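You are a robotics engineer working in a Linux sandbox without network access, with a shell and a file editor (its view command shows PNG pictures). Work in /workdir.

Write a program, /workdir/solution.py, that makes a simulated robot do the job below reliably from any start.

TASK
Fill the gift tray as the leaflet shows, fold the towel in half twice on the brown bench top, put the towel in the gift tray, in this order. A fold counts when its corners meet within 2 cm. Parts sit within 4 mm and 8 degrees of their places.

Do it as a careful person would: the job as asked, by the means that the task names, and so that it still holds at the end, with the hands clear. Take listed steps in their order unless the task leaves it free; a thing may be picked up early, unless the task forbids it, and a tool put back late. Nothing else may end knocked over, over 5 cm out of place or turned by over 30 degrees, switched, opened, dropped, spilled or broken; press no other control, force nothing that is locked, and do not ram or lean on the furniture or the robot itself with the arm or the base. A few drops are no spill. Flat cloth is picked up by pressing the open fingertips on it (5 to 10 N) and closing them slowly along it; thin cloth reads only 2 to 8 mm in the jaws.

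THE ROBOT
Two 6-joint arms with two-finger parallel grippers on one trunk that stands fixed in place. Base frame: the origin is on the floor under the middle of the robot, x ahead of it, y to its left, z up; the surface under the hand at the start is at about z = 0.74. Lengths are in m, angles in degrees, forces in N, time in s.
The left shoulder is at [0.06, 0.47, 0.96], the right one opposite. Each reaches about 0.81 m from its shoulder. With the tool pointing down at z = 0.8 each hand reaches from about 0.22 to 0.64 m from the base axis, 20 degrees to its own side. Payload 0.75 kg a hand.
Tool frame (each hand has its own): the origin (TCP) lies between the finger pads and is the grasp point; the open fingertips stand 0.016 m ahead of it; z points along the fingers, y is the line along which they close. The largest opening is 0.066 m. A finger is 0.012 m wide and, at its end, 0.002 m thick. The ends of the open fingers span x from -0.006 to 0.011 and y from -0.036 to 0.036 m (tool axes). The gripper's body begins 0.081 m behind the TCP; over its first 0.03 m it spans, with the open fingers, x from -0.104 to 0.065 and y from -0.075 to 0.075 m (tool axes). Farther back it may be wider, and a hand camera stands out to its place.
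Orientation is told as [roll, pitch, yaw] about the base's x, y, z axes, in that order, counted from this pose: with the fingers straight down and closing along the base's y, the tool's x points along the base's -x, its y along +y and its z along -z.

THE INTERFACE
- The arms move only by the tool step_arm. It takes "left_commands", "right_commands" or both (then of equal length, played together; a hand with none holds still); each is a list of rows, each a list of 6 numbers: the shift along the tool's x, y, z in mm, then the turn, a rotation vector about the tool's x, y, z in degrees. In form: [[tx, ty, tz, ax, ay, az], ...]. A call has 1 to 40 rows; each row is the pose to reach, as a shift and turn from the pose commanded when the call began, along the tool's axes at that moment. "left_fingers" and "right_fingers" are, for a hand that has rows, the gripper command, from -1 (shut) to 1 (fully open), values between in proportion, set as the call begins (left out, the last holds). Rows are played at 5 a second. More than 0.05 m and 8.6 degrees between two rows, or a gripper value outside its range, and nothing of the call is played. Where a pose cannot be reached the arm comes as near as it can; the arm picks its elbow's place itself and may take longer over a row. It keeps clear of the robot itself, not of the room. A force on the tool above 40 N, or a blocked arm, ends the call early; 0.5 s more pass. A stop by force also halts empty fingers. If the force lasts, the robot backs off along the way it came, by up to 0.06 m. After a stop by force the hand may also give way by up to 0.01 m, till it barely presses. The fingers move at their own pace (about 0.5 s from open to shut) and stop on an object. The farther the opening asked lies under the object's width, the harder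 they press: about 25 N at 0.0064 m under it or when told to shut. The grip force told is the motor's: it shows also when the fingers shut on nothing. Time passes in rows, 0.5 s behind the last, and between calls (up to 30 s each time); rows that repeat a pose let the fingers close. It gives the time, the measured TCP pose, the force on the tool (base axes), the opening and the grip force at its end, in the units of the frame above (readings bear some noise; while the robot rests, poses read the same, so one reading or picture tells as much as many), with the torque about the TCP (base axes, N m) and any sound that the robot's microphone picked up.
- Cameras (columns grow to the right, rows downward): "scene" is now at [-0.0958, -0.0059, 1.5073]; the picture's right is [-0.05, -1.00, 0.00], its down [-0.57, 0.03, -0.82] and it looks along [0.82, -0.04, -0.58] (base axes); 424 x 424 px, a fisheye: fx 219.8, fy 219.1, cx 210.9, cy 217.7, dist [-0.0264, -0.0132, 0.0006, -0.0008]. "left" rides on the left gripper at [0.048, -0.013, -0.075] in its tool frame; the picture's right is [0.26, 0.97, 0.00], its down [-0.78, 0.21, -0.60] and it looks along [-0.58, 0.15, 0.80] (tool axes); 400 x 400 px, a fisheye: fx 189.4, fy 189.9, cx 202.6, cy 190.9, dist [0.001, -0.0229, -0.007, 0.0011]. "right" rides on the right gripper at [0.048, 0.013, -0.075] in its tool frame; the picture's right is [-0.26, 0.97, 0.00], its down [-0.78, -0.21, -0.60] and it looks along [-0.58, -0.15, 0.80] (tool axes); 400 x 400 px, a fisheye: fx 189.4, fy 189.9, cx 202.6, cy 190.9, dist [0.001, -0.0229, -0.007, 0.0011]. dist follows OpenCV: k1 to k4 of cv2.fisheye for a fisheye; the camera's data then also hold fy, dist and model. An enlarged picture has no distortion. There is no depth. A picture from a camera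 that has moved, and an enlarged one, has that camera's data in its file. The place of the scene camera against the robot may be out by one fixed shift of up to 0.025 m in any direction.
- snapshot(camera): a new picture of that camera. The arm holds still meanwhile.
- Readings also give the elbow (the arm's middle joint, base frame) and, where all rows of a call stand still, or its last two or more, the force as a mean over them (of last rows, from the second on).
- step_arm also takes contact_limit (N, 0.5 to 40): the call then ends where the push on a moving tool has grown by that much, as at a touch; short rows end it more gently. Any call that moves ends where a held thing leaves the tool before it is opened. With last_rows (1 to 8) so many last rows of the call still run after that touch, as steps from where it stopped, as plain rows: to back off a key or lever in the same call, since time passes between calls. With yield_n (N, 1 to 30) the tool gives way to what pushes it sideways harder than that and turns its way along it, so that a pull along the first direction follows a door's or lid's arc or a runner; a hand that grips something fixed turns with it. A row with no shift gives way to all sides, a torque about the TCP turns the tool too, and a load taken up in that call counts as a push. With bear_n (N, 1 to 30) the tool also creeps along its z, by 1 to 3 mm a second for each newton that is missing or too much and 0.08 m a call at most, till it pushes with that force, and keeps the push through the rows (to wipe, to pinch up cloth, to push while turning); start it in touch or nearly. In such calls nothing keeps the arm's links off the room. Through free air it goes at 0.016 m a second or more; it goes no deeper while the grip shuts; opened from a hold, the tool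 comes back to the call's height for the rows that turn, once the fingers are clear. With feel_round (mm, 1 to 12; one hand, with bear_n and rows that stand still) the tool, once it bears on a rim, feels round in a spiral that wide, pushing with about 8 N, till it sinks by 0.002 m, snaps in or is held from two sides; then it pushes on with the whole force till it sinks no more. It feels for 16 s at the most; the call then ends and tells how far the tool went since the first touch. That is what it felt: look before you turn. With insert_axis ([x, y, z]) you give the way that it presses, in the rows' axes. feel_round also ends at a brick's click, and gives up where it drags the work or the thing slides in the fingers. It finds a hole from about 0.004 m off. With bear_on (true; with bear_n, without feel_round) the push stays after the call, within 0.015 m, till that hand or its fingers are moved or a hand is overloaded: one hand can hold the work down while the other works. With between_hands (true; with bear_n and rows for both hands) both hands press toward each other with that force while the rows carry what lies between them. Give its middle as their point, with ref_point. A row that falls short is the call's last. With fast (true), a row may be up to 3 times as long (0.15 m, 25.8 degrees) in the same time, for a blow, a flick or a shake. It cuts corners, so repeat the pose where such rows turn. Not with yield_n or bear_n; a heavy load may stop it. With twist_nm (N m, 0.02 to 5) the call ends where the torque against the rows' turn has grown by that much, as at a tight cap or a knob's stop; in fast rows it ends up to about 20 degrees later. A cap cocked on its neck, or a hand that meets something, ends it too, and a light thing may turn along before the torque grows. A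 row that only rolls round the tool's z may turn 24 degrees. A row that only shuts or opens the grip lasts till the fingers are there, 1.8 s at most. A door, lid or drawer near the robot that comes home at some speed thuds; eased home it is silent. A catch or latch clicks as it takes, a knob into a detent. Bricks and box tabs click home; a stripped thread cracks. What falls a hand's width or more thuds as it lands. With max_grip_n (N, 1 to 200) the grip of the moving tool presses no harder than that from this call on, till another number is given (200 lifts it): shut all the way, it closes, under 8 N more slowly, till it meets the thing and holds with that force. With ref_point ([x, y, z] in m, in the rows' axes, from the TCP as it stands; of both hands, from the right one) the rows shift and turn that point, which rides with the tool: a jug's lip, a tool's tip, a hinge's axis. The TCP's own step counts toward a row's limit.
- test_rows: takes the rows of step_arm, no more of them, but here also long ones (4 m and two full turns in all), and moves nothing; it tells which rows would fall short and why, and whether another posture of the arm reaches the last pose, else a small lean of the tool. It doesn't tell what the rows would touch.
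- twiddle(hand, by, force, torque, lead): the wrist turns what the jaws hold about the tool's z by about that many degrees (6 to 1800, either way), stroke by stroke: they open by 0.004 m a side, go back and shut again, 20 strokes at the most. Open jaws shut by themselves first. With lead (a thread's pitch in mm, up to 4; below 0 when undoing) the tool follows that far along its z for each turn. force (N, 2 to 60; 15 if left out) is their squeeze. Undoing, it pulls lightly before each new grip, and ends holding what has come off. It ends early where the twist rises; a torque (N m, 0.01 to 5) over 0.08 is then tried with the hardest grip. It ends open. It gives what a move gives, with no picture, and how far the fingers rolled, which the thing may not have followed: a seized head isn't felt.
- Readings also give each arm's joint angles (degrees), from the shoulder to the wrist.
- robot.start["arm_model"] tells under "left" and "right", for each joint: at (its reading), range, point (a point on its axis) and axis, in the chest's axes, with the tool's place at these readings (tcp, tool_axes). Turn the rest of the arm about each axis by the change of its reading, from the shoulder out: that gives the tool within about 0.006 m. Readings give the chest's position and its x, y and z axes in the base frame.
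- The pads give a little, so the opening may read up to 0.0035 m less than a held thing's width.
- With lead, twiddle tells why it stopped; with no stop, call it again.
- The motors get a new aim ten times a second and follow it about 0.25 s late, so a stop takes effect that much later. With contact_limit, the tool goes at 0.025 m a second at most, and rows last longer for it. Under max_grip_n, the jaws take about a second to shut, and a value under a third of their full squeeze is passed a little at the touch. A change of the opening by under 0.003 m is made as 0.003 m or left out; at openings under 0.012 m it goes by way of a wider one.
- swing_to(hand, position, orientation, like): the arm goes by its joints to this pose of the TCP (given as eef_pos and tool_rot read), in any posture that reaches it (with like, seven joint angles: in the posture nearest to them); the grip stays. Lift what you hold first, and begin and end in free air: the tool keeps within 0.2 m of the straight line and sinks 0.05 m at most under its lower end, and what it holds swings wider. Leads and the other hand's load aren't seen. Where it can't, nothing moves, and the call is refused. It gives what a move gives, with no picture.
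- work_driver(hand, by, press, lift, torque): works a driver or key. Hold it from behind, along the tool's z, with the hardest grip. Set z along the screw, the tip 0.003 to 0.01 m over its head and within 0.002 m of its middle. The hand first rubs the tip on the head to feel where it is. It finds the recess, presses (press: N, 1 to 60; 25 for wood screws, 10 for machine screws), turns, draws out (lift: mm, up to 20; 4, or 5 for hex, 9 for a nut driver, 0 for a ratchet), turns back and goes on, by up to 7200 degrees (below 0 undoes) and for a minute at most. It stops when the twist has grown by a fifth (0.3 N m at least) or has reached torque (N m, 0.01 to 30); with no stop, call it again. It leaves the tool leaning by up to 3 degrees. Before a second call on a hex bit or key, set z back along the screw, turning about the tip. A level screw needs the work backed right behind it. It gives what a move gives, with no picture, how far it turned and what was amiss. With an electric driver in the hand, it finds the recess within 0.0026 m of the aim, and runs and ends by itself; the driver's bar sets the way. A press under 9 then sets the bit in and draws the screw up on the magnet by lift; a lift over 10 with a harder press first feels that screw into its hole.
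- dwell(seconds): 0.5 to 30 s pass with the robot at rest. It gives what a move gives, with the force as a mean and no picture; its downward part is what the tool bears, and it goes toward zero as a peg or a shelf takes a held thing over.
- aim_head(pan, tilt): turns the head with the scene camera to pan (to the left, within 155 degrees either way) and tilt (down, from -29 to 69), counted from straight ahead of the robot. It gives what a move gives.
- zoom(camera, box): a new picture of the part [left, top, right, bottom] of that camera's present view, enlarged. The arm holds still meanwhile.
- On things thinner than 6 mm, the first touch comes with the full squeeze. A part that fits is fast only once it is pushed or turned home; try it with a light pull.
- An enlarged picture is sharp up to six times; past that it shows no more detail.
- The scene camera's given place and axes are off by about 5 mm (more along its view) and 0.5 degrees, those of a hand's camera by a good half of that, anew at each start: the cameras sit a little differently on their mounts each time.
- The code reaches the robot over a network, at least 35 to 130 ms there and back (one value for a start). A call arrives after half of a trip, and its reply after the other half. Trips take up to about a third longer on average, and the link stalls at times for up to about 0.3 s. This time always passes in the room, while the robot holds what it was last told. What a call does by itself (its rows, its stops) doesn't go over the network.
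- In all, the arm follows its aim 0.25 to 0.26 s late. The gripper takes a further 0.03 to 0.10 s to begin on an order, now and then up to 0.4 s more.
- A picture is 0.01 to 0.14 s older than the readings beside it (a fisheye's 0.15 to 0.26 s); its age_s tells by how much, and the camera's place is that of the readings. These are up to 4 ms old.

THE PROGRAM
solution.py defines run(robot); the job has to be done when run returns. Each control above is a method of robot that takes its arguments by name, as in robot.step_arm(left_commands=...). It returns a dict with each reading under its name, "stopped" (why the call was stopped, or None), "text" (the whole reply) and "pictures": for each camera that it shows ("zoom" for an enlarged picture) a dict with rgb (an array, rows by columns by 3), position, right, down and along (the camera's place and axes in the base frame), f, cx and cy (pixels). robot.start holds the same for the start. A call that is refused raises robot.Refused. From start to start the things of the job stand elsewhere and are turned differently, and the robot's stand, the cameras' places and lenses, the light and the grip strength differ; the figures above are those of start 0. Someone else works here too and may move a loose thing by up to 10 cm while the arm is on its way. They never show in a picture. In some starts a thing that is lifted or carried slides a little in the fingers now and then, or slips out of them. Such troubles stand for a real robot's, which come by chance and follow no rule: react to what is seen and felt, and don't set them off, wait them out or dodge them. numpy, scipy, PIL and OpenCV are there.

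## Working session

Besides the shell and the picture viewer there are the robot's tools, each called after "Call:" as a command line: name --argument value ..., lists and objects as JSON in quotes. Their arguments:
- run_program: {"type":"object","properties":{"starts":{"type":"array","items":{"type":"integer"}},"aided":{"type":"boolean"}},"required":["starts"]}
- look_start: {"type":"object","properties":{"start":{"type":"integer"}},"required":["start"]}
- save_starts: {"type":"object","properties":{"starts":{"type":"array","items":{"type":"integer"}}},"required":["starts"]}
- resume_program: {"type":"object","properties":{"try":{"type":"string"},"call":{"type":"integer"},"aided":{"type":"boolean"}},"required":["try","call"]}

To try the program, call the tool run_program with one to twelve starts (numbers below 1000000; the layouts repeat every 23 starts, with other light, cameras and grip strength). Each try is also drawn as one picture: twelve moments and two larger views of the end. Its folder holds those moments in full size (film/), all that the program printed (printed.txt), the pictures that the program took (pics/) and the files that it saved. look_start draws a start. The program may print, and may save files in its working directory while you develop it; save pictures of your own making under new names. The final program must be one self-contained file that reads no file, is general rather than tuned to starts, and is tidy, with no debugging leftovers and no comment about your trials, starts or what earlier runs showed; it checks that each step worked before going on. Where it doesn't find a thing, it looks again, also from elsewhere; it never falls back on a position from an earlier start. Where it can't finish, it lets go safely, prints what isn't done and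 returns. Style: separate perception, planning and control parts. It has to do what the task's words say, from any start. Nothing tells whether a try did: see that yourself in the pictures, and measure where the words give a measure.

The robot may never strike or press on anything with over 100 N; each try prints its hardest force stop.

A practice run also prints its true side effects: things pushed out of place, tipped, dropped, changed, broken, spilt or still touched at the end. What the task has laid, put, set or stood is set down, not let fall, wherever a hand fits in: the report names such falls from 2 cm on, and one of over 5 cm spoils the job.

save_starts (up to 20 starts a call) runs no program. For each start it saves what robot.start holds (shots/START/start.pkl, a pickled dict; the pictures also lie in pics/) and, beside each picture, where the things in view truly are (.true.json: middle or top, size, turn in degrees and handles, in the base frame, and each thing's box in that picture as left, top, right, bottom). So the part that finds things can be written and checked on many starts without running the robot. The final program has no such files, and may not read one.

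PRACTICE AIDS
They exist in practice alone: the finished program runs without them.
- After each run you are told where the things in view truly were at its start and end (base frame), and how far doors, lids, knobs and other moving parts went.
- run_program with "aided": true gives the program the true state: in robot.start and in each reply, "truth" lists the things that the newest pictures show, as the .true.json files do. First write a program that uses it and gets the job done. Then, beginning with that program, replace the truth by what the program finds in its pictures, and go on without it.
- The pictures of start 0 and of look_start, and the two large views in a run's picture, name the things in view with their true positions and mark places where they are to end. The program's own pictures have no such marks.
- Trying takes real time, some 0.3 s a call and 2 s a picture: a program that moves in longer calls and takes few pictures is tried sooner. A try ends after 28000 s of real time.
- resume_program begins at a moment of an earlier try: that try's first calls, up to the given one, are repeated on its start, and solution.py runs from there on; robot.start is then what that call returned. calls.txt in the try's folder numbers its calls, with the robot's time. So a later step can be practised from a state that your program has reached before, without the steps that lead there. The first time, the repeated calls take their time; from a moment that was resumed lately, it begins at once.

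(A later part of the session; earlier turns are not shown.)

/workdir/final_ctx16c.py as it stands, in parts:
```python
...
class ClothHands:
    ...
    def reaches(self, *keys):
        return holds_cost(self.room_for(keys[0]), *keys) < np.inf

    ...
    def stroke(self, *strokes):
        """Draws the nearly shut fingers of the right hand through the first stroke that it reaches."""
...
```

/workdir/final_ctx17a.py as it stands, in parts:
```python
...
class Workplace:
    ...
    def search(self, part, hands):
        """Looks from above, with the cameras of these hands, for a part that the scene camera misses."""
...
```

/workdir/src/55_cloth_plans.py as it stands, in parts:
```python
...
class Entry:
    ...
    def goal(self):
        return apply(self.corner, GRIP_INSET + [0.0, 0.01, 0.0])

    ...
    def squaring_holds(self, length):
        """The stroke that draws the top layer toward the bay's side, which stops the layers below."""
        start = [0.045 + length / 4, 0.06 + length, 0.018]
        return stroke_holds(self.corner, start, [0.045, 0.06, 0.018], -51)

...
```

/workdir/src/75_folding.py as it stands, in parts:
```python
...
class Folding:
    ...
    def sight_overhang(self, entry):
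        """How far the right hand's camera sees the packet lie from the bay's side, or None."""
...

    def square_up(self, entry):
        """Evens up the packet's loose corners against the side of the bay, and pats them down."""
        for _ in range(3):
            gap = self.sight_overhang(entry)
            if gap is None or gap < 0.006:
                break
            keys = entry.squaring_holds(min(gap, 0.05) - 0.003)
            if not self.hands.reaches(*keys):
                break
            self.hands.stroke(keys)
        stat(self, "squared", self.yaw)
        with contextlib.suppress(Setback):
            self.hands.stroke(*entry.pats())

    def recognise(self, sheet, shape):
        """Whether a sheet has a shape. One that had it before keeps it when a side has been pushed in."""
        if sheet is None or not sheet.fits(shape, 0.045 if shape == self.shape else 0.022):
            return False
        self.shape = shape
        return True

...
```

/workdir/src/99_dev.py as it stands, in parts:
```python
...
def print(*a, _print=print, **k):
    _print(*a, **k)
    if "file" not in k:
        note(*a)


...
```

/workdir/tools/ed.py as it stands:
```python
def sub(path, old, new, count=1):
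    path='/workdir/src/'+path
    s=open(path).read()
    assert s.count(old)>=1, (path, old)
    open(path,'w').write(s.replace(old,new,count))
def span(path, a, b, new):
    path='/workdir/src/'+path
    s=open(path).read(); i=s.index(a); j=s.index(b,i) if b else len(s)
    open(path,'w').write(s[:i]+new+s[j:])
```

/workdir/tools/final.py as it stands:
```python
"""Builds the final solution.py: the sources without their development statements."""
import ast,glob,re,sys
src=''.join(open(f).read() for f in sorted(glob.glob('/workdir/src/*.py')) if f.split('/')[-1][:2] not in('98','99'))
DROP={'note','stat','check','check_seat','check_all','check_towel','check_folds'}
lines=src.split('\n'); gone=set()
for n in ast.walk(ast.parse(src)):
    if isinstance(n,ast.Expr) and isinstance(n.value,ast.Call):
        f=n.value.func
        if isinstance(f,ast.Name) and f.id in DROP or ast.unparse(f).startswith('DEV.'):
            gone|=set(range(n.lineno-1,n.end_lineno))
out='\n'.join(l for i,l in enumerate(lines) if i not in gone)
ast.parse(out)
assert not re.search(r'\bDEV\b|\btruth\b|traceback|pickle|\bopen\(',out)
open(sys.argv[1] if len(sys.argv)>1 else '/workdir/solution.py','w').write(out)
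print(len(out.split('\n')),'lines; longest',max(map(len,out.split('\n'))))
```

View /workdir/view/a.png

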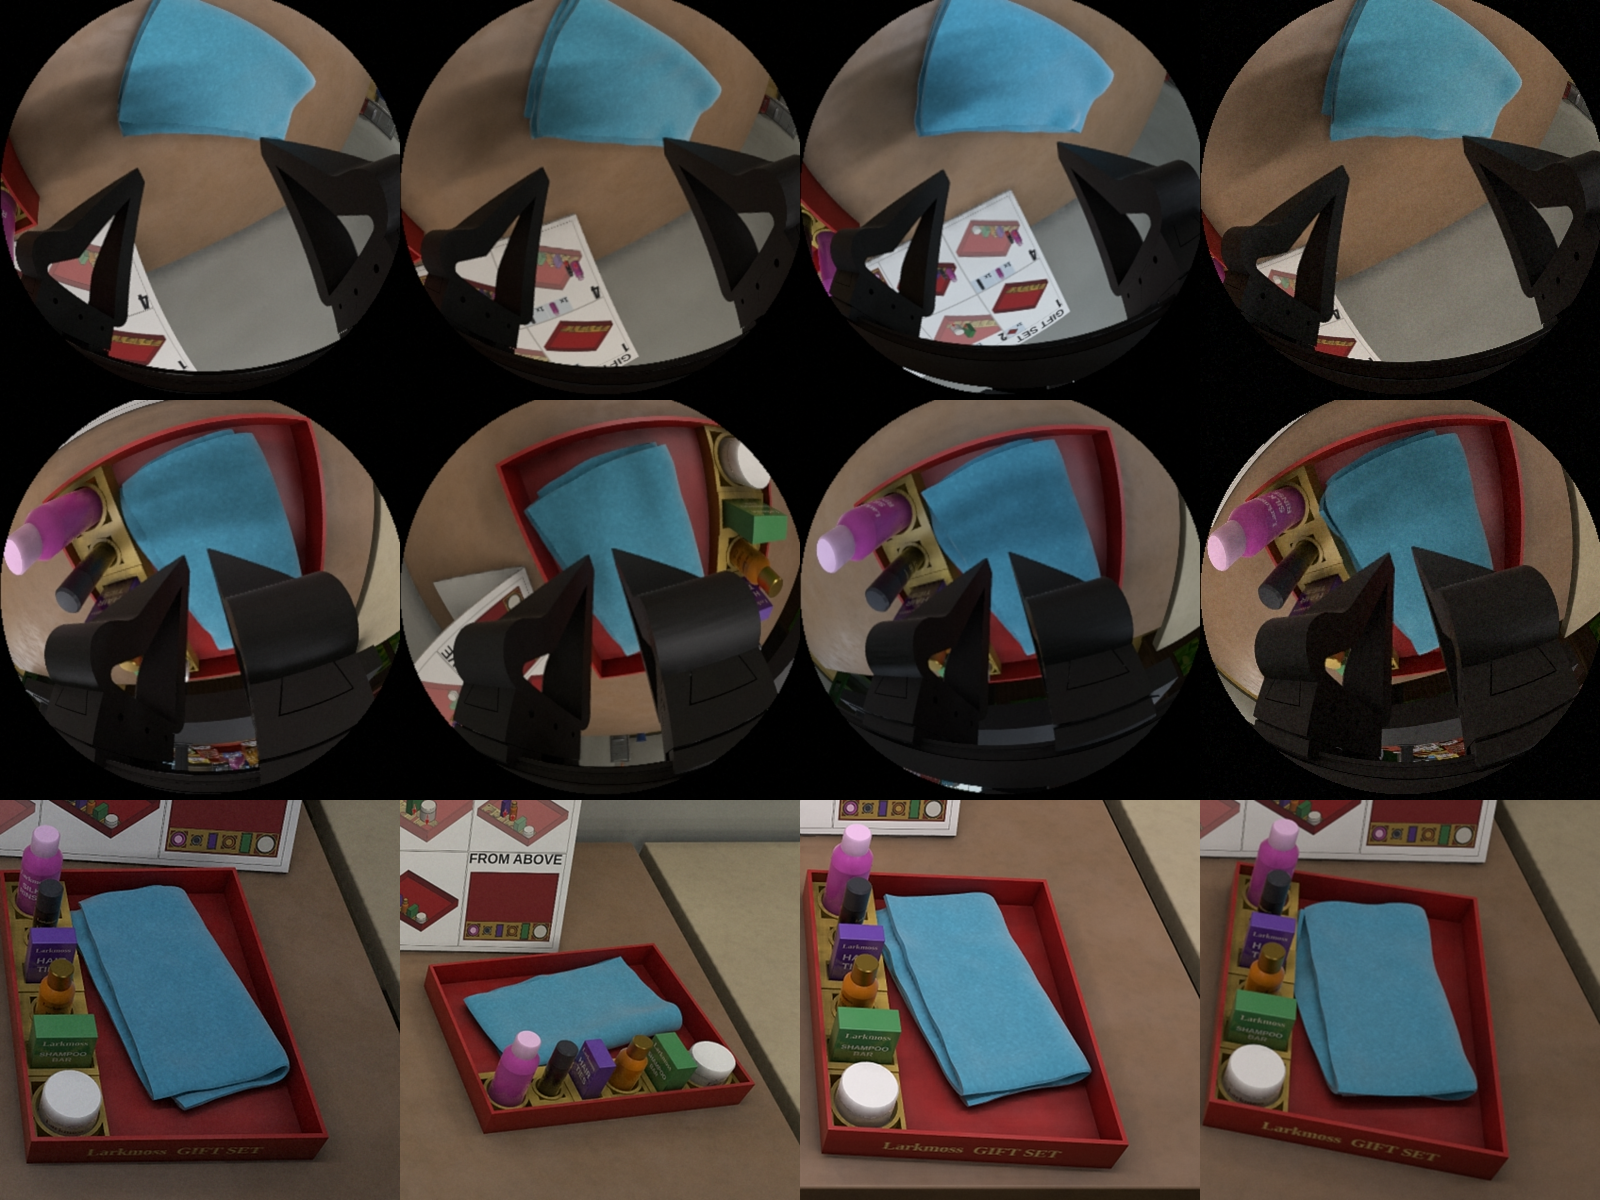

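```bash
cd /workdir; cat > /tmp/t13.py <<'E'
import sys,re,glob,numpy as np,itertools
for pre in sys.argv[1:]:
  for d in sorted(glob.glob(f'/workdir/runs/{pre}_*')):
    try: L=open(d+'/notes.txt').read().splitlines()
    except: continue
    out=[]
    for l in L:
        m=re.search(r'  fold  (\S+) true (.*)',l)
        if m and m[2].strip():
            C=np.array(eval(m[2]),float); g=max(np.linalg.norm(a[:2]-b[:2]) for a,b in itertools.combinations(C,2))
            out.append('%s g%d c2(%d,%d) c1(%d,%d,z%d)'%('--' if m[1]=='None' else 'm%d'%(1000*float(m[1])),g,C[1,0],C[1,1],*(C[0,:2]-C[1,:2]),C[0,2]))
        m=re.search(r'STAT end.*gaps (\[.*\])',l)
        if m: out.append('END %d'%max(eval(m[1])))
    if len(out)>1: print(d[-12:].replace('start',''),' | '.join(out))
E
python3 /tmp/t13.py 099 100 101 105 107
```

```text
099_115 m15 g17 c2(4,21) c1(0,-7,z30) | m-1 g11 c2(3,6) c1(1,-7,z34) | END 10
099_116 m35 g18 c2(0,40) c1(-4,-2,z34) | m0 g9 c2(-5,8) c1(1,-2,z40) | END 9
099_118 m27 g25 c2(12,26) c1(-9,5,z27) | m3 g13 c2(10,3) c1(-9,5,z30) | END 13
099_120 m30 g24 c2(-4,32) c1(1,7,z32) | m10 g17 c2(-17,11) c1(6,3,z32) | m8 g14 c2(-18,8) c1(5,3,z35) | END 14
099_123 m21 g15 c2(2,27) c1(-1,-1,z32) | m0 g8 c2(0,9) c1(1,-4,z33) | END 9
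099_125 m27 g22 c2(-1,24) c1(-5,7,z25) | m7 g13 c2(-4,4) c1(-1,5,z29) | m2 g9 c2(-4,2) c1(-1,3,z33) | END 9
099_126 m34 g21 c2(10,34) c1(-12,3,z27) | m-3 g12 c2(4,5) c1(-8,-2,z44) | END 13
099_127 m31 g21 c2(11,28) c1(-20,7,z24) | m5 g21 c2(5,0) c1(-20,8,z30) | END 21
099_132 m23 g17 c2(6,19) c1(-1,5,z24) | m0 g8 c2(4,-4) c1(1,5,z31) | END 8
099_133 m35 g20 c2(2,35) c1(-9,3,z26) | m7 g9 c2(-12,7) c1(0,0,z26) | m6 g9 c2(-12,7) c1(-1,-1,z26) | END 8
099_134 m41 g22 c2(5,38) c1(-10,4,z27) | m1 g12 c2(-1,6) c1(-9,0,z38) | END 12
099_136 m39 g36 c2(12,38) c1(-17,6,z23) | m3 g26 c2(6,3) c1(-17,4,z26) | END 26
100_117 m19 g17 c2(2,18) c1(-5,-4,z22) | m0 g10 c2(-2,3) c1(-4,-5,z24) | END 10
100_119 m-10 g216 c2(186,135) c1(-187,-84,z25) | END 216
100_121 m25 g16 c2(9,25) c1(0,2,z24) | m3 g12 c2(3,8) c1(1,-1,z25) | END 12
100_124 m28 g16 c2(11,29) c1(-10,1,z26) | m0 g12 c2(10,8) c1(-9,-2,z35) | END 13
100_128 m17 g27 c2(-5,20) c1(5,-4,z20) | m4 g27 c2(-13,8) c1(6,-5,z19) | END 28
100_129 m26 g19 c2(0,28) c1(2,7,z31) | m3 g14 c2(-2,8) c1(2,5,z31) | END 15
100_130 m28 g20 c2(3,29) c1(0,-2,z28) | m0 g8 c2(-5,5) c1(3,-2,z35) | END 9
100_131 m29 g26 c2(6,32) c1(-7,6,z24) | m3 g13 c2(4,10) c1(-7,2,z33) | END 13
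100_137 m28 g23 c2(-2,33) c1(1,-7,z31) | m0 g12 c2(-6,9) c1(2,-5,z38) | END 12
100_150 m29 g12 c2(4,25) c1(1,5,z28) | m0 g9 c2(-1,0) c1(2,4,z30) | END 10
101_138 m30 g22 c2(2,32) c1(-2,-11,z25) | m0 g11 c2(1,7) c1(-1,-9,z36) | END 11
101_139 m33 g27 c2(7,44) c1(-10,-13,z30) | m6 g21 c2(-2,18) c1(-6,-16,z34) | m4 g20 c2(-2,17) c1(-6,-15,z35) | END 20
101_140 m33 g23 c2(11,31) c1(-10,-3,z23) | m2 g12 c2(5,5) c1(-6,-6,z37) | END 13
101_141 m27 g18 c2(14,28) c1(-13,6,z23) | m2 g14 c2(13,6) c1(-11,2,z25) | END 14
101_142 m35 g22 c2(6,36) c1(-3,-6,z30) | m-2 g13 c2(-1,7) c1(3,-2,z53) | END 14
101_143 m32 g20 c2(-4,33) c1(-3,0,z24) | m4 g9 c2(-10,6) c1(1,-4,z36) | END 9
101_144 m38 g21 c2(-1,35) c1(0,1,z24) | m1 g9 c2(-5,4) c1(0,-1,z30) | END 9
101_145 m8 g203 c2(181,112) c1(-184,-47,z37) | m9 g207 c2(181,112) c1(-187,-49,z30) | m7 g208 c2(181,112) c1(-189,-51,z30) | END 209
101_146 m27 g17 c2(3,28) c1(3,8,z35) | m1 g12 c2(3,3) c1(2,8,z36) | END 12
101_147 m25 g19 c2(2,25) c1(-1,7,z30) | m3 g12 c2(0,8) c1(-1,3,z32) | END 12
101_148 m38 g25 c2(8,38) c1(-6,-3,z25) | m5 g12 c2(7,8) c1(-3,-1,z44) | END 12
101_149 m46 g26 c2(4,40) c1(-7,3,z23) | m-4 g12 c2(0,3) c1(-5,5,z53) | END 12
105_163 m18 g20 c2(18,23) c1(-6,-11,z27) | m2 g19 c2(14,8) c1(-5,-12,z27) | END 19
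105_164 m16 g24 c2(2,16) c1(0,3,z26) | m1 g14 c2(0,7) c1(5,3,z46) | END 15
105_165 m26 g19 c2(10,26) c1(-5,-7,z23) | m2 g10 c2(7,6) c1(-3,-7,z40) | END 10
105_166 m20 g18 c2(3,22) c1(6,-6,z28) | m7 g16 c2(-1,9) c1(7,-6,z30) | m5 g14 c2(-2,6) c1(7,-6,z34) | END 13
105_167 m24 g19 c2(8,25) c1(-5,-3,z23) | m8 g15 c2(-4,9) c1(-1,-4,z22) | m2 g14 c2(-4,8) c1(-1,-8,z23) | END 14
105_168 m14 g17 c2(8,13) c1(-4,1,z29) | m8 g15 c2(4,7) c1(-4,1,z29) | m6 g14 c2(3,4) c1(-4,1,z30) | END 14
105_169 m20 g16 c2(10,24) c1(0,-7,z26) | m6 g16 c2(10,12) c1(2,-10,z27) | END 16
105_170 m12 g16 c2(7,16) c1(3,-1,z31) | m4 g13 c2(6,10) c1(4,-4,z31) | END 14
105_171 m15 g18 c2(6,20) c1(7,-9,z24) | m1 g12 c2(3,5) c1(9,-8,z32) | END 12
105_172 m24 g18 c2(2,24) c1(0,3,z28) | m-1 g8 c2(-1,2) c1(2,2,z39) | END 9
105_173 m33 g27 c2(14,38) c1(-10,-8,z21) | m5 g16 c2(9,12) c1(-8,-8,z27) | END 16
105_174 m3 g27 c2(12,3) c1(-8,12,z18) | END 27
107_176 m24 g36 c2(5,22) c1(-4,11,z32) | m3 g18 c2(-4,3) c1(-2,11,z39) | END 19
107_177 m23 g19 c2(14,28) c1(-3,-3,z31) | m1 g13 c2(14,10) c1(3,1,z50) | END 14
107_189 m21 g19 c2(4,22) c1(9,1,z31) | m5 g15 c2(-1,6) c1(13,2,z38) | END 16
107_190 m5 g26 c2(22,4) c1(-10,17,z29) | END 27
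107_191 m1 g19 c2(0,4) c1(12,7,z23) | END 19
107_192 m15 g29 c2(1,18) c1(-1,8,z23) | m8 g19 c2(1,12) c1(0,3,z21) | m5 g19 c2(1,12) c1(1,1,z21) | END 19
107_193 m17 g18 c2(5,21) c1(5,-1,z30) | m2 g11 c2(5,7) c1(7,1,z37) | END 11
107_194 m11 g19 c2(3,12) c1(4,8,z26) | m0 g11 c2(3,2) c1(7,7,z32) | END 11
```

```bash
cd /workdir; cp src_bak_ctx16c/55_cloth_plans.py src/; cat > /tmp/e.py <<'E'
exec(open('/workdir/tools/ed.py').read())
sub('55_cloth_plans.py','GRIP_INSET + [0.0, 0.01, 0.0]','GRIP_INSET + [0.0, 0.016, 0.0]')
span('75_folding.py','    def square_up(self','    def recognise','''    def square_up(self, entry):
        """Evens up the packet's loose corners against the side of the bay."""
        for _ in range(3):
            gap = self.sight_overhang(entry)
            if gap is None or gap < 0.006:
                return
            keys = entry.squaring_holds(min(gap, 0.05) - 0.003)
            if not self.hands.reaches(*keys):
                return
            self.hands.stroke(keys)

''')
E
python3 /tmp/e.py; python3 tools/final.py; python3 tools/lint.py; python3 -c "import solution"; cp solution.py final_ctx17b.py; cp -r src src_bak_ctx17b; diff final_ctx16c.py solution.py
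```

```text
3113 lines; longest 110
unused globals ['Chain', 'run']
unused methods []
unread attributes set()
unread class constants set()
1088c1088
<     def fits(self, size):
---
>     def fits(self, size, leeway):
1091c1091
<         return np.abs(self.sides - np.tile(size[::-1], 2)).max() < 0.022 and np.ptp(diagonals) < 0.03
---
>         return max(*np.abs(self.sides - np.tile(size[::-1], 2)), 0.73 * np.ptp(diagonals)) < leeway
1906c1906
<         return apply(self.corner, GRIP_INSET + [0.0, 0.01, 0.0])
---
>         return apply(self.corner, GRIP_INSET + [0.0, 0.016, 0.0])
2818c2818
<         self.lower_corner, self.overshoot = None, 0.0
---
>         self.lower_corner, self.overshoot, self.shape = None, 0.0, None
3041a3042,3048
>     def recognise(self, sheet, shape):
>         """Whether a sheet has a shape. One that had it before keeps it when a side has been pushed in."""
>         if sheet is None or not sheet.fits(shape, 0.045 if shape == self.shape else 0.022):
>             return False
>         self.shape = shape
>         return True
> 
3057c3064
<             if self.folds == 2 and sheet and sheet.fits(PACKET):
---
>             if self.folds == 2 and self.recognise(sheet, PACKET):
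3059c3066
<             elif self.folds and sheet and sheet.fits(SQUARE):
---
>             elif self.folds and self.recognise(sheet, SQUARE):
```

Call:
run_program --starts '[207,208,209,210,211,212,213,214,215,216,217,218]'

```text
start 207: the program ran to its end; ended at 892 s after 431 calls; force stops 1, the hardest at 40 N; side effects: none; picture: runs/109_start207/film.png
truly, at the start (base frame, m): gift tray middle [0.549, -0.398, 0.76], turned 172.0 degrees; hair mask jar middle [0.303, -0.225, 0.765], turned 142.0 degrees; shampoo bar box middle [0.496, 0.063, 0.775], turned -3.0 degrees; hair oil bottle middle [0.472, -0.166, 0.785], turned 153.0 degrees; hair tie box middle [0.487, -0.058, 0.78], turned -56.0 degrees; hair mist bottle middle [0.552, -0.066, 0.789], turned -114.0 degrees; conditioner bottle middle [0.604, 0.025, 0.799], turned -84.0 degrees; towel middle [0.405, 0.246, 0.758], its own corners [[0.282, 0.316, 0.754], [0.404, 0.266, 0.743], [0.572, 0.178, 0.743], [0.341, 0.087, 0.743]], 37% lying open; brown bench top top [0.605, 0.02, 0.74], turned -90.0 degrees; gift tray top [0.517, -0.393, 0.744], turned 172.0 degrees
truly, at the end (base frame, m): gift tray middle [0.55, -0.398, 0.76], turned 173.0 degrees; hair mask jar middle [0.653, -0.288, 0.769], turned -115.0 degrees; shampoo bar box middle [0.646, -0.344, 0.779], turned 173.0 degrees; hair oil bottle middle [0.638, -0.391, 0.789], turned 115.0 degrees; hair tie box middle [0.634, -0.439, 0.784], turned -8.0 degrees; hair mist bottle middle [0.628, -0.484, 0.793], turned -147.0 degrees; conditioner bottle middle [0.622, -0.535, 0.803], turned -125.0 degrees; towel middle [0.521, -0.402, 0.756], its own corners [[0.583, -0.513, 0.772], [0.58, -0.512, 0.747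], [0.587, -0.518, 0.747], [0.588, -0.514, 0.754]], 27% lying open; brown bench top top [0.605, 0.02, 0.74], turned -90.0 degrees; gift tray top [0.517, -0.394, 0.744], turned 173.0 degrees; sun fluid box middle [0.535, -0.82, 0.789], turned -75.0 degrees; wide lock lid middle [0.45, -0.895, 0.757], turned -99.0 degrees
Setback: the hair mask jar is not where it was.
Setback: the arm stopped in row 2 (right hand): the force on the tool passed its limit at 40 N (the readings are from after the stop); the commanded pose is now the measured one.
The gift tray is filled, with the folded towel in it.

start 208: the program ran to its end; ended at 1008 s after 473 calls; force stops 0; side effects: none; picture: runs/109_start208/film.png
truly, at the start (base frame, m): gift tray middle [0.532, -0.267, 0.76], turned -95.0 degrees; hair mask jar middle [0.364, 0.114, 0.765], turned 147.0 degrees; shampoo bar box middle [0.431, 0.013, 0.775], turned 162.0 degrees; hair oil bottle middle [0.644, 0.155, 0.785], turned 2.0 degrees; hair tie box middle [0.48, 0.089, 0.78], turned -3.0 degrees; hair mist bottle middle [0.636, -0.016, 0.789], turned -88.0 degrees; conditioner bottle middle [0.606, 0.064, 0.799], turned 85.0 degrees; towel middle [0.485, 0.382, 0.758], its own corners [[0.395, 0.468, 0.775], [0.488, 0.401, 0.743], [0.653, 0.297, 0.743], [0.413, 0.232, 0.743]], 36% lying open; brown bench top top [0.655, 0.12, 0.74], turned -90.0 degrees; gift tray top [0.529, -0.3, 0.744], turned -95.0 degrees
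truly, at the end (base frame, m): gift tray middle [0.532, -0.266, 0.76], turned -95.0 degrees; hair mask jar middle [0.418, -0.168, 0.769], turned 22.0 degrees; shampoo bar box middle [0.474, -0.173, 0.779], turned 85.0 degrees; hair oil bottle middle [0.522, -0.176, 0.789], turned -63.0 degrees; hair tie box middle [0.57, -0.181, 0.784], turned -96.0 degrees; hair mist bottle middle [0.615, -0.185, 0.793], turned 178.0 degrees; conditioner bottle middle [0.667, -0.189, 0.803], turned 5.0 degrees; towel middle [0.544, -0.295, 0.756], its own corners [[0.652, -0.228, 0.773], [0.657, -0.233, 0.747], [0.657, -0.225, 0.747], [0.654, -0.225, 0.755]], 27% lying open; brown bench top top [0.655, 0.12, 0.74], turned -90.0 degrees; gift tray top [0.529, -0.299, 0.744], turned -95.0 degrees; wide lock lid middle [0.5, -0.795, 0.757], turned -99.0 degrees; sun fluid box middle [0.585, -0.72, 0.789], turned -75.0 degrees
The gift tray is filled, with the folded towel in it.

start 209: the program ran to its end; ended at 728 s after 352 calls; force stops 0; side effects: none; picture: runs/109_start209/film.png
truly, at the start (base frame, m): gift tray middle [0.449, -0.286, 0.76], turned 91.0 degrees; hair mask jar middle [0.4, -0.053, 0.765], turned 105.0 degrees; shampoo bar box middle [0.33, -0.08, 0.775], turned -94.0 degrees; hair oil bottle middle [0.508, -0.047, 0.785], turned -54.0 degrees; hair tie box middle [0.509, 0.024, 0.78], turned 73.0 degrees; hair mist bottle middle [0.579, -0.033, 0.789], turned -60.0 degrees; conditioner bottle middle [0.283, 0.023, 0.799], turned -172.0 degrees; towel middle [0.404, 0.303, 0.757], its own corners [[0.321, 0.422, 0.743], [0.415, 0.323, 0.743], [0.549, 0.191, 0.743], [0.3, 0.17, 0.743]], 36% lying open; brown bench top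 top [0.605, 0.02, 0.74], turned -90.0 degrees; gift tray top [0.449, -0.253, 0.744], turned 91.0 degrees; gift set leaflet middle [0.753, -0.242, 0.873], turned -85.0 degrees
truly, at the end (base frame, m): gift tray middle [0.447, -0.285, 0.76], turned 90.0 degrees; hair mask jar middle [0.57, -0.373, 0.769], turned 90.0 degrees; shampoo bar box middle [0.513, -0.374, 0.779], turned -90.0 degrees; hair oil bottle middle [0.466, -0.373, 0.789], turned -100.0 degrees; hair tie box middle [0.417, -0.374, 0.784], turned 89.0 degrees; hair mist bottle middle [0.373, -0.373, 0.793], turned -134.0 degrees; conditioner bottle middle [0.32, -0.374, 0.803], turned 143.0 degrees; towel middle [0.462, -0.249, 0.757], its own corners [[0.564, -0.168, 0.771], [0.558, -0.179, 0.749], [0.567, -0.167, 0.747], [0.566, -0.166, 0.753]], 28% lying open; brown bench top top [0.605, 0.02, 0.74], turned -90.0 degrees; gift tray top [0.447, -0.252, 0.744], turned 90.0 degrees; sun fluid box middle [0.535, -0.82, 0.789], turned -75.0 degrees; wide lock lid middle [0.45, -0.895, 0.757], turned -99.0 degrees
The gift tray is filled, with the folded towel in it.

start 210: the program ran to its end; ended at 818 s after 397 calls; force stops 0; side effects: none; picture: runs/109_start210/film.png
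truly, at the start (base frame, m): gift tray middle [0.514, -0.3, 0.76], turned 5.0 degrees; hair mask jar middle [0.325, -0.06, 0.765], turned 24.0 degrees; shampoo bar box middle [0.459, 0.03, 0.775], turned 87.0 degrees; hair oil bottle middle [0.49, -0.068, 0.785], turned 140.0 degrees; hair tie box middle [0.415, -0.057, 0.78], turned -67.0 degrees; hair mist bottle middle [0.596, -0.05, 0.789], turned -71.0 degrees; conditioner bottle middle [0.604, 0.024, 0.799], turned 5.0 degrees; towel middle [0.453, 0.331, 0.757], its own corners [[0.343, 0.429, 0.743], [0.461, 0.357, 0.743], [0.618, 0.245, 0.743], [0.375, 0.184, 0.743]], 37% lying open; brown bench top top [0.655, 0.07, 0.74], turned -90.0 degrees; gift tray top [0.547, -0.298, 0.744], turned 5.0 degrees
truly, at the end (base frame, m): gift tray middle [0.513, -0.3, 0.76], turned 5.0 degrees; hair mask jar middle [0.436, -0.428, 0.769], turned 29.0 degrees; shampoo bar box middle [0.43, -0.372, 0.779], turned -175.0 degrees; hair oil bottle middle [0.427, -0.324, 0.789], turned 175.0 degrees; hair tie box middle [0.423, -0.278, 0.784], turned -175.0 degrees; hair mist bottle middle [0.419, -0.232, 0.793], turned -22.0 degrees; conditioner bottle middle [0.416, -0.18, 0.803], turned -65.0 degrees; towel middle [0.532, -0.28, 0.761], its own corners [[0.613, -0.396, 0.77], [0.442, -0.25, 0.809], [0.623, -0.394, 0.747], [0.614, -0.407, 0.756]], 28% lying open; brown bench top top [0.655, 0.07, 0.74], turned -90.0 degrees; gift tray top [0.546, -0.297, 0.744], turned 5.0 degrees; wide lock lid middle [0.5, -0.845, 0.757], turned -99.0 degrees; sun fluid box middle [0.585, -0.77, 0.789], turned -75.0 degrees
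The gift tray is filled, with the folded towel in it.

start 211: the program ran to its end; ended at 915 s after 435 calls; force stops 0; side effects: none; picture: runs/109_start211/film.png
truly, at the start (base frame, m): gift tray middle [0.478, -0.363, 0.76], turned -142.0 degrees; hair mask jar middle [0.312, -0.037, 0.765], turned 173.0 degrees; shampoo bar box middle [0.582, -0.044, 0.775], turned -75.0 degrees; hair oil bottle middle [0.498, -0.001, 0.785], turned -76.0 degrees; hair tie box middle [0.437, 0.035, 0.78], turned 178.0 degrees; hair mist bottle middle [0.56, -0.122, 0.789], turned -100.0 degrees; conditioner bottle middle [0.487, -0.079, 0.799], turned -165.0 degrees; towel middle [0.41, 0.303, 0.757], its own corners [[0.314, 0.411, 0.743], [0.417, 0.325, 0.743], [0.562, 0.206, 0.743], [0.318, 0.168, 0.743]], 37% lying open; brown bench top top [0.605, 0.02, 0.74], turned -90.0 degrees; gift tray top [0.452, -0.384, 0.744], turned -142.0 degrees; gift set leaflet middle [0.805, -0.303, 0.873], turned -91.0 degrees
truly, at the end (base frame, m): gift tray middle [0.474, -0.364, 0.76], turned -142.0 degrees; hair mask jar middle [0.47, -0.213, 0.769], turned 121.0 degrees; shampoo bar box middle [0.504, -0.257, 0.779], turned -142.0 degrees; hair oil bottle middle [0.532, -0.296, 0.789], turned -173.0 degrees; hair tie box middle [0.561, -0.333, 0.784], turned -142.0 degrees; hair mist bottle middle [0.589, -0.369, 0.793], turned 176.0 degrees; conditioner bottle middle [0.622, -0.41, 0.803], turned 113.0 degrees; towel middle [0.461, -0.388, 0.756], its own corners [[0.586, -0.422, 0.774], [0.578, -0.433, 0.747], [0.587, -0.425, 0.747], [0.588, -0.426, 0.754]], 27% lying open; brown bench top top [0.605, 0.02, 0.74], turned -90.0 degrees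; gift tray top [0.448, -0.384, 0.744], turned -142.0 degrees; sun fluid box middle [0.535, -0.82, 0.789], turned -75.0 degrees; wide lock lid middle [0.45, -0.895, 0.757], turned -99.0 degrees
Setback: a layer of the towel slipped from the fingers.
The gift tray is filled, with the folded towel in it.

start 212: the program ran to its end; ended at 865 s after 428 calls; force stops 0; side effects: none; picture: runs/109_start212/film.png
truly, at the start (base frame, m): gift tray middle [0.513, -0.359, 0.76], turned -97.0 degrees; hair mask jar middle [0.302, -0.076, 0.765], turned 32.0 degrees; shampoo bar box middle [0.616, -0.07, 0.775], turned 171.0 degrees; hair oil bottle middle [0.308, 0.063, 0.785], turned -99.0 degrees; hair tie box middle [0.566, -0.183, 0.78], turned 177.0 degrees; hair mist bottle middle [0.558, -0.02, 0.789], turned -61.0 degrees; conditioner bottle middle [0.439, -0.046, 0.799], turned -15.0 degrees; towel middle [0.461, 0.293, 0.759], its own corners [[0.336, 0.363, 0.743], [0.461, 0.311, 0.743], [0.623, 0.232, 0.743], [0.39, 0.14, 0.743]], 35% lying open; brown bench top top [0.605, 0.02, 0.74], turned -90.0 degrees; gift tray top [0.509, -0.392, 0.744], turned -97.0 degrees
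truly, at the end (base frame, m): gift tray middle [0.439, -0.418, 0.76], turned -96.0 degrees; hair mask jar middle [0.328, -0.318, 0.769], turned 25.0 degrees; shampoo bar box middle [0.383, -0.324, 0.779], turned 84.0 degrees; hair oil bottle middle [0.43, -0.328, 0.789], turned -165.0 degrees; hair tie box middle [0.478, -0.334, 0.784], turned -97.0 degrees; hair mist bottle middle [0.523, -0.338, 0.793], turned -141.0 degrees; conditioner bottle middle [0.575, -0.344, 0.803], turned -50.0 degrees; towel middle [0.419, -0.453, 0.755], its own corners [[0.308, -0.511, 0.772], [0.306, -0.514, 0.747], [0.303, -0.522, 0.747], [0.307, -0.522, 0.754]], 27% lying open; brown bench top top [0.605, 0.02, 0.74], turned -90.0 degrees; gift tray top [0.435, -0.451, 0.744], turned -96.0 degrees; sun fluid box middle [0.535, -0.82, 0.789], turned -75.0 degrees; wide lock lid middle [0.45, -0.895, 0.757], turned -99.0 degrees
Setback: the gift tray is not where it was.
The gift tray is filled, with the folded towel in it.

start 213: the program ran to its end; ended at 734 s after 353 calls; force stops 0; side effects: none; picture: runs/109_start213/film.png
truly, at the start (base frame, m): gift tray middle [0.453, -0.351, 0.76], turned 79.0 degrees; hair mask jar middle [0.401, 0.001, 0.765], turned 70.0 degrees; shampoo bar box middle [0.292, -0.13, 0.775], turned -47.0 degrees; hair oil bottle middle [0.462, -0.153, 0.785], turned -167.0 degrees; hair tie box middle [0.515, -0.036, 0.78], turned -120.0 degrees; hair mist bottle middle [0.6, -0.008, 0.789], turned -84.0 degrees; conditioner bottle middle [0.616, -0.088, 0.799], turned 164.0 degrees; towel middle [0.375, 0.266, 0.759], its own corners [[0.261, 0.33, 0.767], [0.369, 0.286, 0.743], [0.527, 0.227, 0.743], [0.339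, 0.105, 0.743]], 34% lying open; brown bench top top [0.605, 0.02, 0.74], turned -90.0 degrees; gift tray top [0.46, -0.319, 0.744], turned 79.0 degrees; gift set leaflet middle [0.818, -0.295, 0.873], turned -93.0 degrees
truly, at the end (base frame, m): gift tray middle [0.453, -0.352, 0.76], turned 78.0 degrees; hair mask jar middle [0.555, -0.462, 0.769], turned 27.0 degrees; shampoo bar box middle [0.499, -0.45, 0.779], turned -102.0 degrees; hair oil bottle middle [0.452, -0.441, 0.789], turned 136.0 degrees; hair tie box middle [0.406, -0.432, 0.784], turned -102.0 degrees; hair mist bottle middle [0.362, -0.422, 0.793], turned 175.0 degrees; conditioner bottle middle [0.31, -0.413, 0.803], turned 58.0 degrees; towel middle [0.482, -0.322, 0.756], its own corners [[0.6, -0.274, 0.765], [0.597, -0.266, 0.747], [0.593, -0.259, 0.75], [0.6, -0.261, 0.763]], 27% lying open; brown bench top top [0.605, 0.02, 0.74], turned -90.0 degrees; gift tray top [0.459, -0.319, 0.744], turned 78.0 degrees; sun fluid box middle [0.535, -0.82, 0.789], turned -75.0 degrees; wide lock lid middle [0.45, -0.895, 0.757], turned -99.0 degrees
The gift tray is filled, with the folded towel in it.

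start 214: the program ran to its end; ended at 877 s after 421 calls; force stops 0; side effects: none; picture: runs/109_start214/film.png
truly, at the start (base frame, m): gift tray middle [0.492, -0.36, 0.76], turned 92.0 degrees; hair mask jar middle [0.285, -0.173, 0.765], turned 172.0 degrees; shampoo bar box middle [0.525, -0.011, 0.775], turned -5.0 degrees; hair oil bottle middle [0.431, 0.009, 0.785], turned -104.0 degrees; hair tie box middle [0.511, -0.147, 0.78], turned -41.0 degrees; hair mist bottle middle [0.614, -0.088, 0.789], turned -109.0 degrees; conditioner bottle middle [0.623, -0.163, 0.799], turned 27.0 degrees; towel middle [0.433, 0.261, 0.757], its own corners [[0.295, 0.322, 0.743], [0.431, 0.282, 0.743], [0.603, 0.21, 0.743], [0.375, 0.106, 0.743]], 36% lying open; brown bench top top [0.605, 0.02, 0.74], turned -90.0 degrees; gift tray top [0.49, -0.327, 0.744], turned 92.0 degrees
truly, at the end (base frame, m): gift tray middle [0.489, -0.36, 0.76], turned 92.0 degrees; hair mask jar middle [0.615, -0.443, 0.769], turned -174.0 degrees; shampoo bar box middle [0.558, -0.445, 0.779], turned -88.0 degrees; hair oil bottle middle [0.509, -0.447, 0.789], turned -148.0 degrees; hair tie box middle [0.464, -0.448, 0.784], turned -88.0 degrees; hair mist bottle middle [0.417, -0.451, 0.793], turned -171.0 degrees; conditioner bottle middle [0.365, -0.452, 0.803], turned -60.0 degrees; towel middle [0.498, -0.319, 0.756], its own corners [[0.606, -0.244, 0.767], [0.599, -0.243, 0.747], [0.602, -0.238, 0.751], [0.603, -0.238, 0.756]], 27% lying open; brown bench top top [0.605, 0.02, 0.74], turned -90.0 degrees; gift tray top [0.488, -0.327, 0.744], turned 92.0 degrees; sun fluid box middle [0.535, -0.82, 0.789], turned -75.0 degrees; wide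 lock lid middle [0.45, -0.895, 0.757], turned -99.0 degrees
Setback: the hair mist bottle meets the rim of its pocket.
The gift tray is filled, with the folded towel in it.

start 215: the program ran to its end; ended at 701 s after 355 calls; force stops 0; side effects: none; picture: runs/109_start215/film.png
truly, at the start (base frame, m): gift tray middle [0.475, -0.491, 0.76], turned -64.0 degrees; hair mask jar middle [0.444, -0.115, 0.765], turned -96.0 degrees; shampoo bar box middle [0.404, -0.274, 0.775], turned 165.0 degrees; hair oil bottle middle [0.275, -0.068, 0.785], turned 37.0 degrees; hair tie box middle [0.333, -0.139, 0.78], turned 71.0 degrees; hair mist bottle middle [0.523, -0.187, 0.789], turned -119.0 degrees; conditioner bottle middle [0.594, -0.158, 0.799], turned -87.0 degrees; towel middle [0.477, 0.162, 0.757], its own corners [[0.38, 0.271, 0.743], [0.486, 0.183, 0.743], [0.594, 0.053, 0.743], [0.385, 0.018, 0.743]], 37% lying open; brown bench top top [0.605, -0.08, 0.74], turned -90.0 degrees; gift tray top [0.489, -0.52, 0.744], turned -64.0 degrees
truly, at the end (base frame, m): gift tray middle [0.474, -0.491, 0.76], turned -64.0 degrees; hair mask jar middle [0.326, -0.465, 0.769], turned -160.0 degrees; shampoo bar box middle [0.378, -0.44, 0.779], turned 115.0 degrees; hair oil bottle middle [0.419, -0.42, 0.789], turned 2.0 degrees; hair tie box middle [0.462, -0.4, 0.784], turned -65.0 degrees; hair mist bottle middle [0.504, -0.38, 0.793], turned -140.0 degrees; conditioner bottle middle [0.55, -0.358, 0.803], turned -107.0 degrees; towel middle [0.487, -0.524, 0.756], its own corners [[0.44, -0.639, 0.767], [0.42, -0.635, 0.747], [0.426, -0.646, 0.747], [0.438, -0.64, 0.762]], 28% lying open; brown bench top top [0.605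, -0.08, 0.74], turned -90.0 degrees; gift tray top [0.488, -0.521, 0.744], turned -64.0 degrees
The gift tray is filled, with the folded towel in it.

start 216: the program ran to its end; ended at 752 s after 365 calls; force stops 0; side effects: none; picture: runs/109_start216/film.png
truly, at the start (base frame, m): gift tray middle [0.452, -0.403, 0.76], turned -96.0 degrees; hair mask jar middle [0.475, -0.152, 0.765], turned -27.0 degrees; shampoo bar box middle [0.639, -0.148, 0.775], turned -19.0 degrees; hair oil bottle middle [0.375, -0.085, 0.785], turned -126.0 degrees; hair tie box middle [0.277, -0.152, 0.78], turned -11.0 degrees; hair mist bottle middle [0.529, -0.218, 0.789], turned -63.0 degrees; conditioner bottle middle [0.615, -0.063, 0.799], turned 174.0 degrees; towel middle [0.361, 0.162, 0.758], its own corners [[0.245, 0.245, 0.743], [0.364, 0.182, 0.743], [0.526, 0.079, 0.743], [0.287, 0.011, 0.743]], 36% lying open; brown bench top top [0.605, -0.08, 0.74], turned -90.0 degrees; gift tray top [0.449, -0.436, 0.744], turned -96.0 degrees
truly, at the end (base frame, m): gift tray middle [0.45, -0.404, 0.76], turned -95.0 degrees; hair mask jar middle [0.335, -0.306, 0.769], turned -63.0 degrees; shampoo bar box middle [0.392, -0.311, 0.779], turned -95.0 degrees; hair oil bottle middle [0.44, -0.314, 0.789], turned 169.0 degrees; hair tie box middle [0.486, -0.32, 0.784], turned 85.0 degrees; hair mist bottle middle [0.532, -0.323, 0.793], turned -84.0 degrees; conditioner bottle middle [0.583, -0.328, 0.803], turned -159.0 degrees; towel middle [0.44, -0.44, 0.757], its own corners [[0.336, -0.51, 0.78], [0.33, -0.496, 0.747], [0.319, -0.502, 0.748], [0.33, -0.512, 0.754]], 28% lying open; brown bench top top [0.605, -0.08, 0.74],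 turned -90.0 degrees; gift tray top [0.447, -0.437, 0.744], turned -95.0 degrees
The gift tray is filled, with the folded towel in it.

start 217: the program ran to its end; ended at 761 s after 378 calls; force stops 0; side effects: none; picture: runs/109_start217/film.png
truly, at the start (base frame, m): gift tray middle [0.478, -0.345, 0.76], turned -5.0 degrees; hair mask jar middle [0.304, -0.05, 0.765], turned -170.0 degrees; shampoo bar box middle [0.471, 0.058, 0.775], turned 73.0 degrees; hair oil bottle middle [0.421, -0.09, 0.785], turned -14.0 degrees; hair tie box middle [0.526, -0.119, 0.78], turned -69.0 degrees; hair mist bottle middle [0.498, -0.021, 0.789], turned -75.0 degrees; conditioner bottle middle [0.603, -0.099, 0.799], turned 2.0 degrees; towel middle [0.376, 0.276, 0.758], its own corners [[0.275, 0.381, 0.743], [0.384, 0.295, 0.743], [0.523, 0.169, 0.743], [0.274, 0.146, 0.743]], 37% lying open; brown bench top top [0.605, 0.02, 0.74], turned -90.0 degrees; gift tray top [0.51, -0.348, 0.744], turned -5.0 degrees
truly, at the end (base frame, m): gift tray middle [0.474, -0.347, 0.76], turned -5.0 degrees; hair mask jar middle [0.375, -0.46, 0.769], turned 170.0 degrees; shampoo bar box middle [0.38, -0.405, 0.779], turned -6.0 degrees; hair oil bottle middle [0.384, -0.357, 0.789], turned 11.0 degrees; hair tie box middle [0.388, -0.31, 0.784], turned -6.0 degrees; hair mist bottle middle [0.394, -0.264, 0.793], turned -50.0 degrees; conditioner bottle middle [0.397, -0.213, 0.803], turned 42.0 degrees; towel middle [0.507, -0.369, 0.757], its own corners [[0.579, -0.478, 0.772], [0.571, -0.471, 0.747], [0.581, -0.476, 0.747], [0.581, -0.475, 0.759]], 27% lying open; brown bench top top [0.605, 0.02, 0.74], turned -90.0 degrees; gift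 tray top [0.507, -0.35, 0.744], turned -5.0 degrees; sun fluid box middle [0.535, -0.82, 0.789], turned -75.0 degrees; wide lock lid middle [0.45, -0.895, 0.757], turned -99.0 degrees
The gift tray is filled, with the folded towel in it.

start 218: the program ran to its end; ended at 917 s after 446 calls; force stops 0; side effects: none; picture: runs/109_start218/film.png
truly, at the start (base frame, m): gift tray middle [0.489, -0.276, 0.76], turned -159.0 degrees; hair mask jar middle [0.309, -0.003, 0.765], turned -157.0 degrees; shampoo bar box middle [0.361, 0.098, 0.775], turned 6.0 degrees; hair oil bottle middle [0.692, 0.111, 0.785], turned -28.0 degrees; hair tie box middle [0.559, 0.016, 0.78], turned 94.0 degrees; hair mist bottle middle [0.582, 0.088, 0.789], turned -115.0 degrees; conditioner bottle middle [0.481, -0.037, 0.799], turned 172.0 degrees; towel middle [0.417, 0.367, 0.758], its own corners [[0.304, 0.456, 0.743], [0.422, 0.388, 0.743], [0.578, 0.286, 0.743], [0.34, 0.218, 0.743]], 37% lying open; brown bench top top [0.605, 0.12, 0.74], turned -90.0 degrees; gift tray top [0.458, -0.288, 0.744], turned -159.0 degrees
truly, at the end (base frame, m): gift tray middle [0.492, -0.275, 0.76], turned -159.0 degrees; hair mask jar middle [0.53, -0.129, 0.769], turned 149.0 degrees; shampoo bar box middle [0.551, -0.181, 0.779], turned 21.0 degrees; hair oil bottle middle [0.569, -0.226, 0.789], turned -67.0 degrees; hair tie box middle [0.585, -0.27, 0.784], turned 21.0 degrees; hair mist bottle middle [0.602, -0.312, 0.793], turned 147.0 degrees; conditioner bottle middle [0.621, -0.362, 0.803], turned 178.0 degrees; towel middle [0.473, -0.296, 0.756], its own corners [[0.576, -0.368, 0.776], [0.577, -0.362, 0.747], [0.581, -0.365, 0.753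], [0.583, -0.365, 0.759]], 27% lying open; brown bench top top [0.605, 0.12, 0.74], turned -90.0 degrees; gift tray top [0.461, -0.286, 0.744], turned -159.0 degrees; sun fluid box middle [0.535, -0.72, 0.789], turned -75.0 degrees; wide lock lid middle [0.45, -0.795, 0.757], turned -99.0 degrees; tall security case middle [0.555, -0.81, 0.783], turned -78.0 degrees
The gift tray is filled, with the folded towel in it.
```

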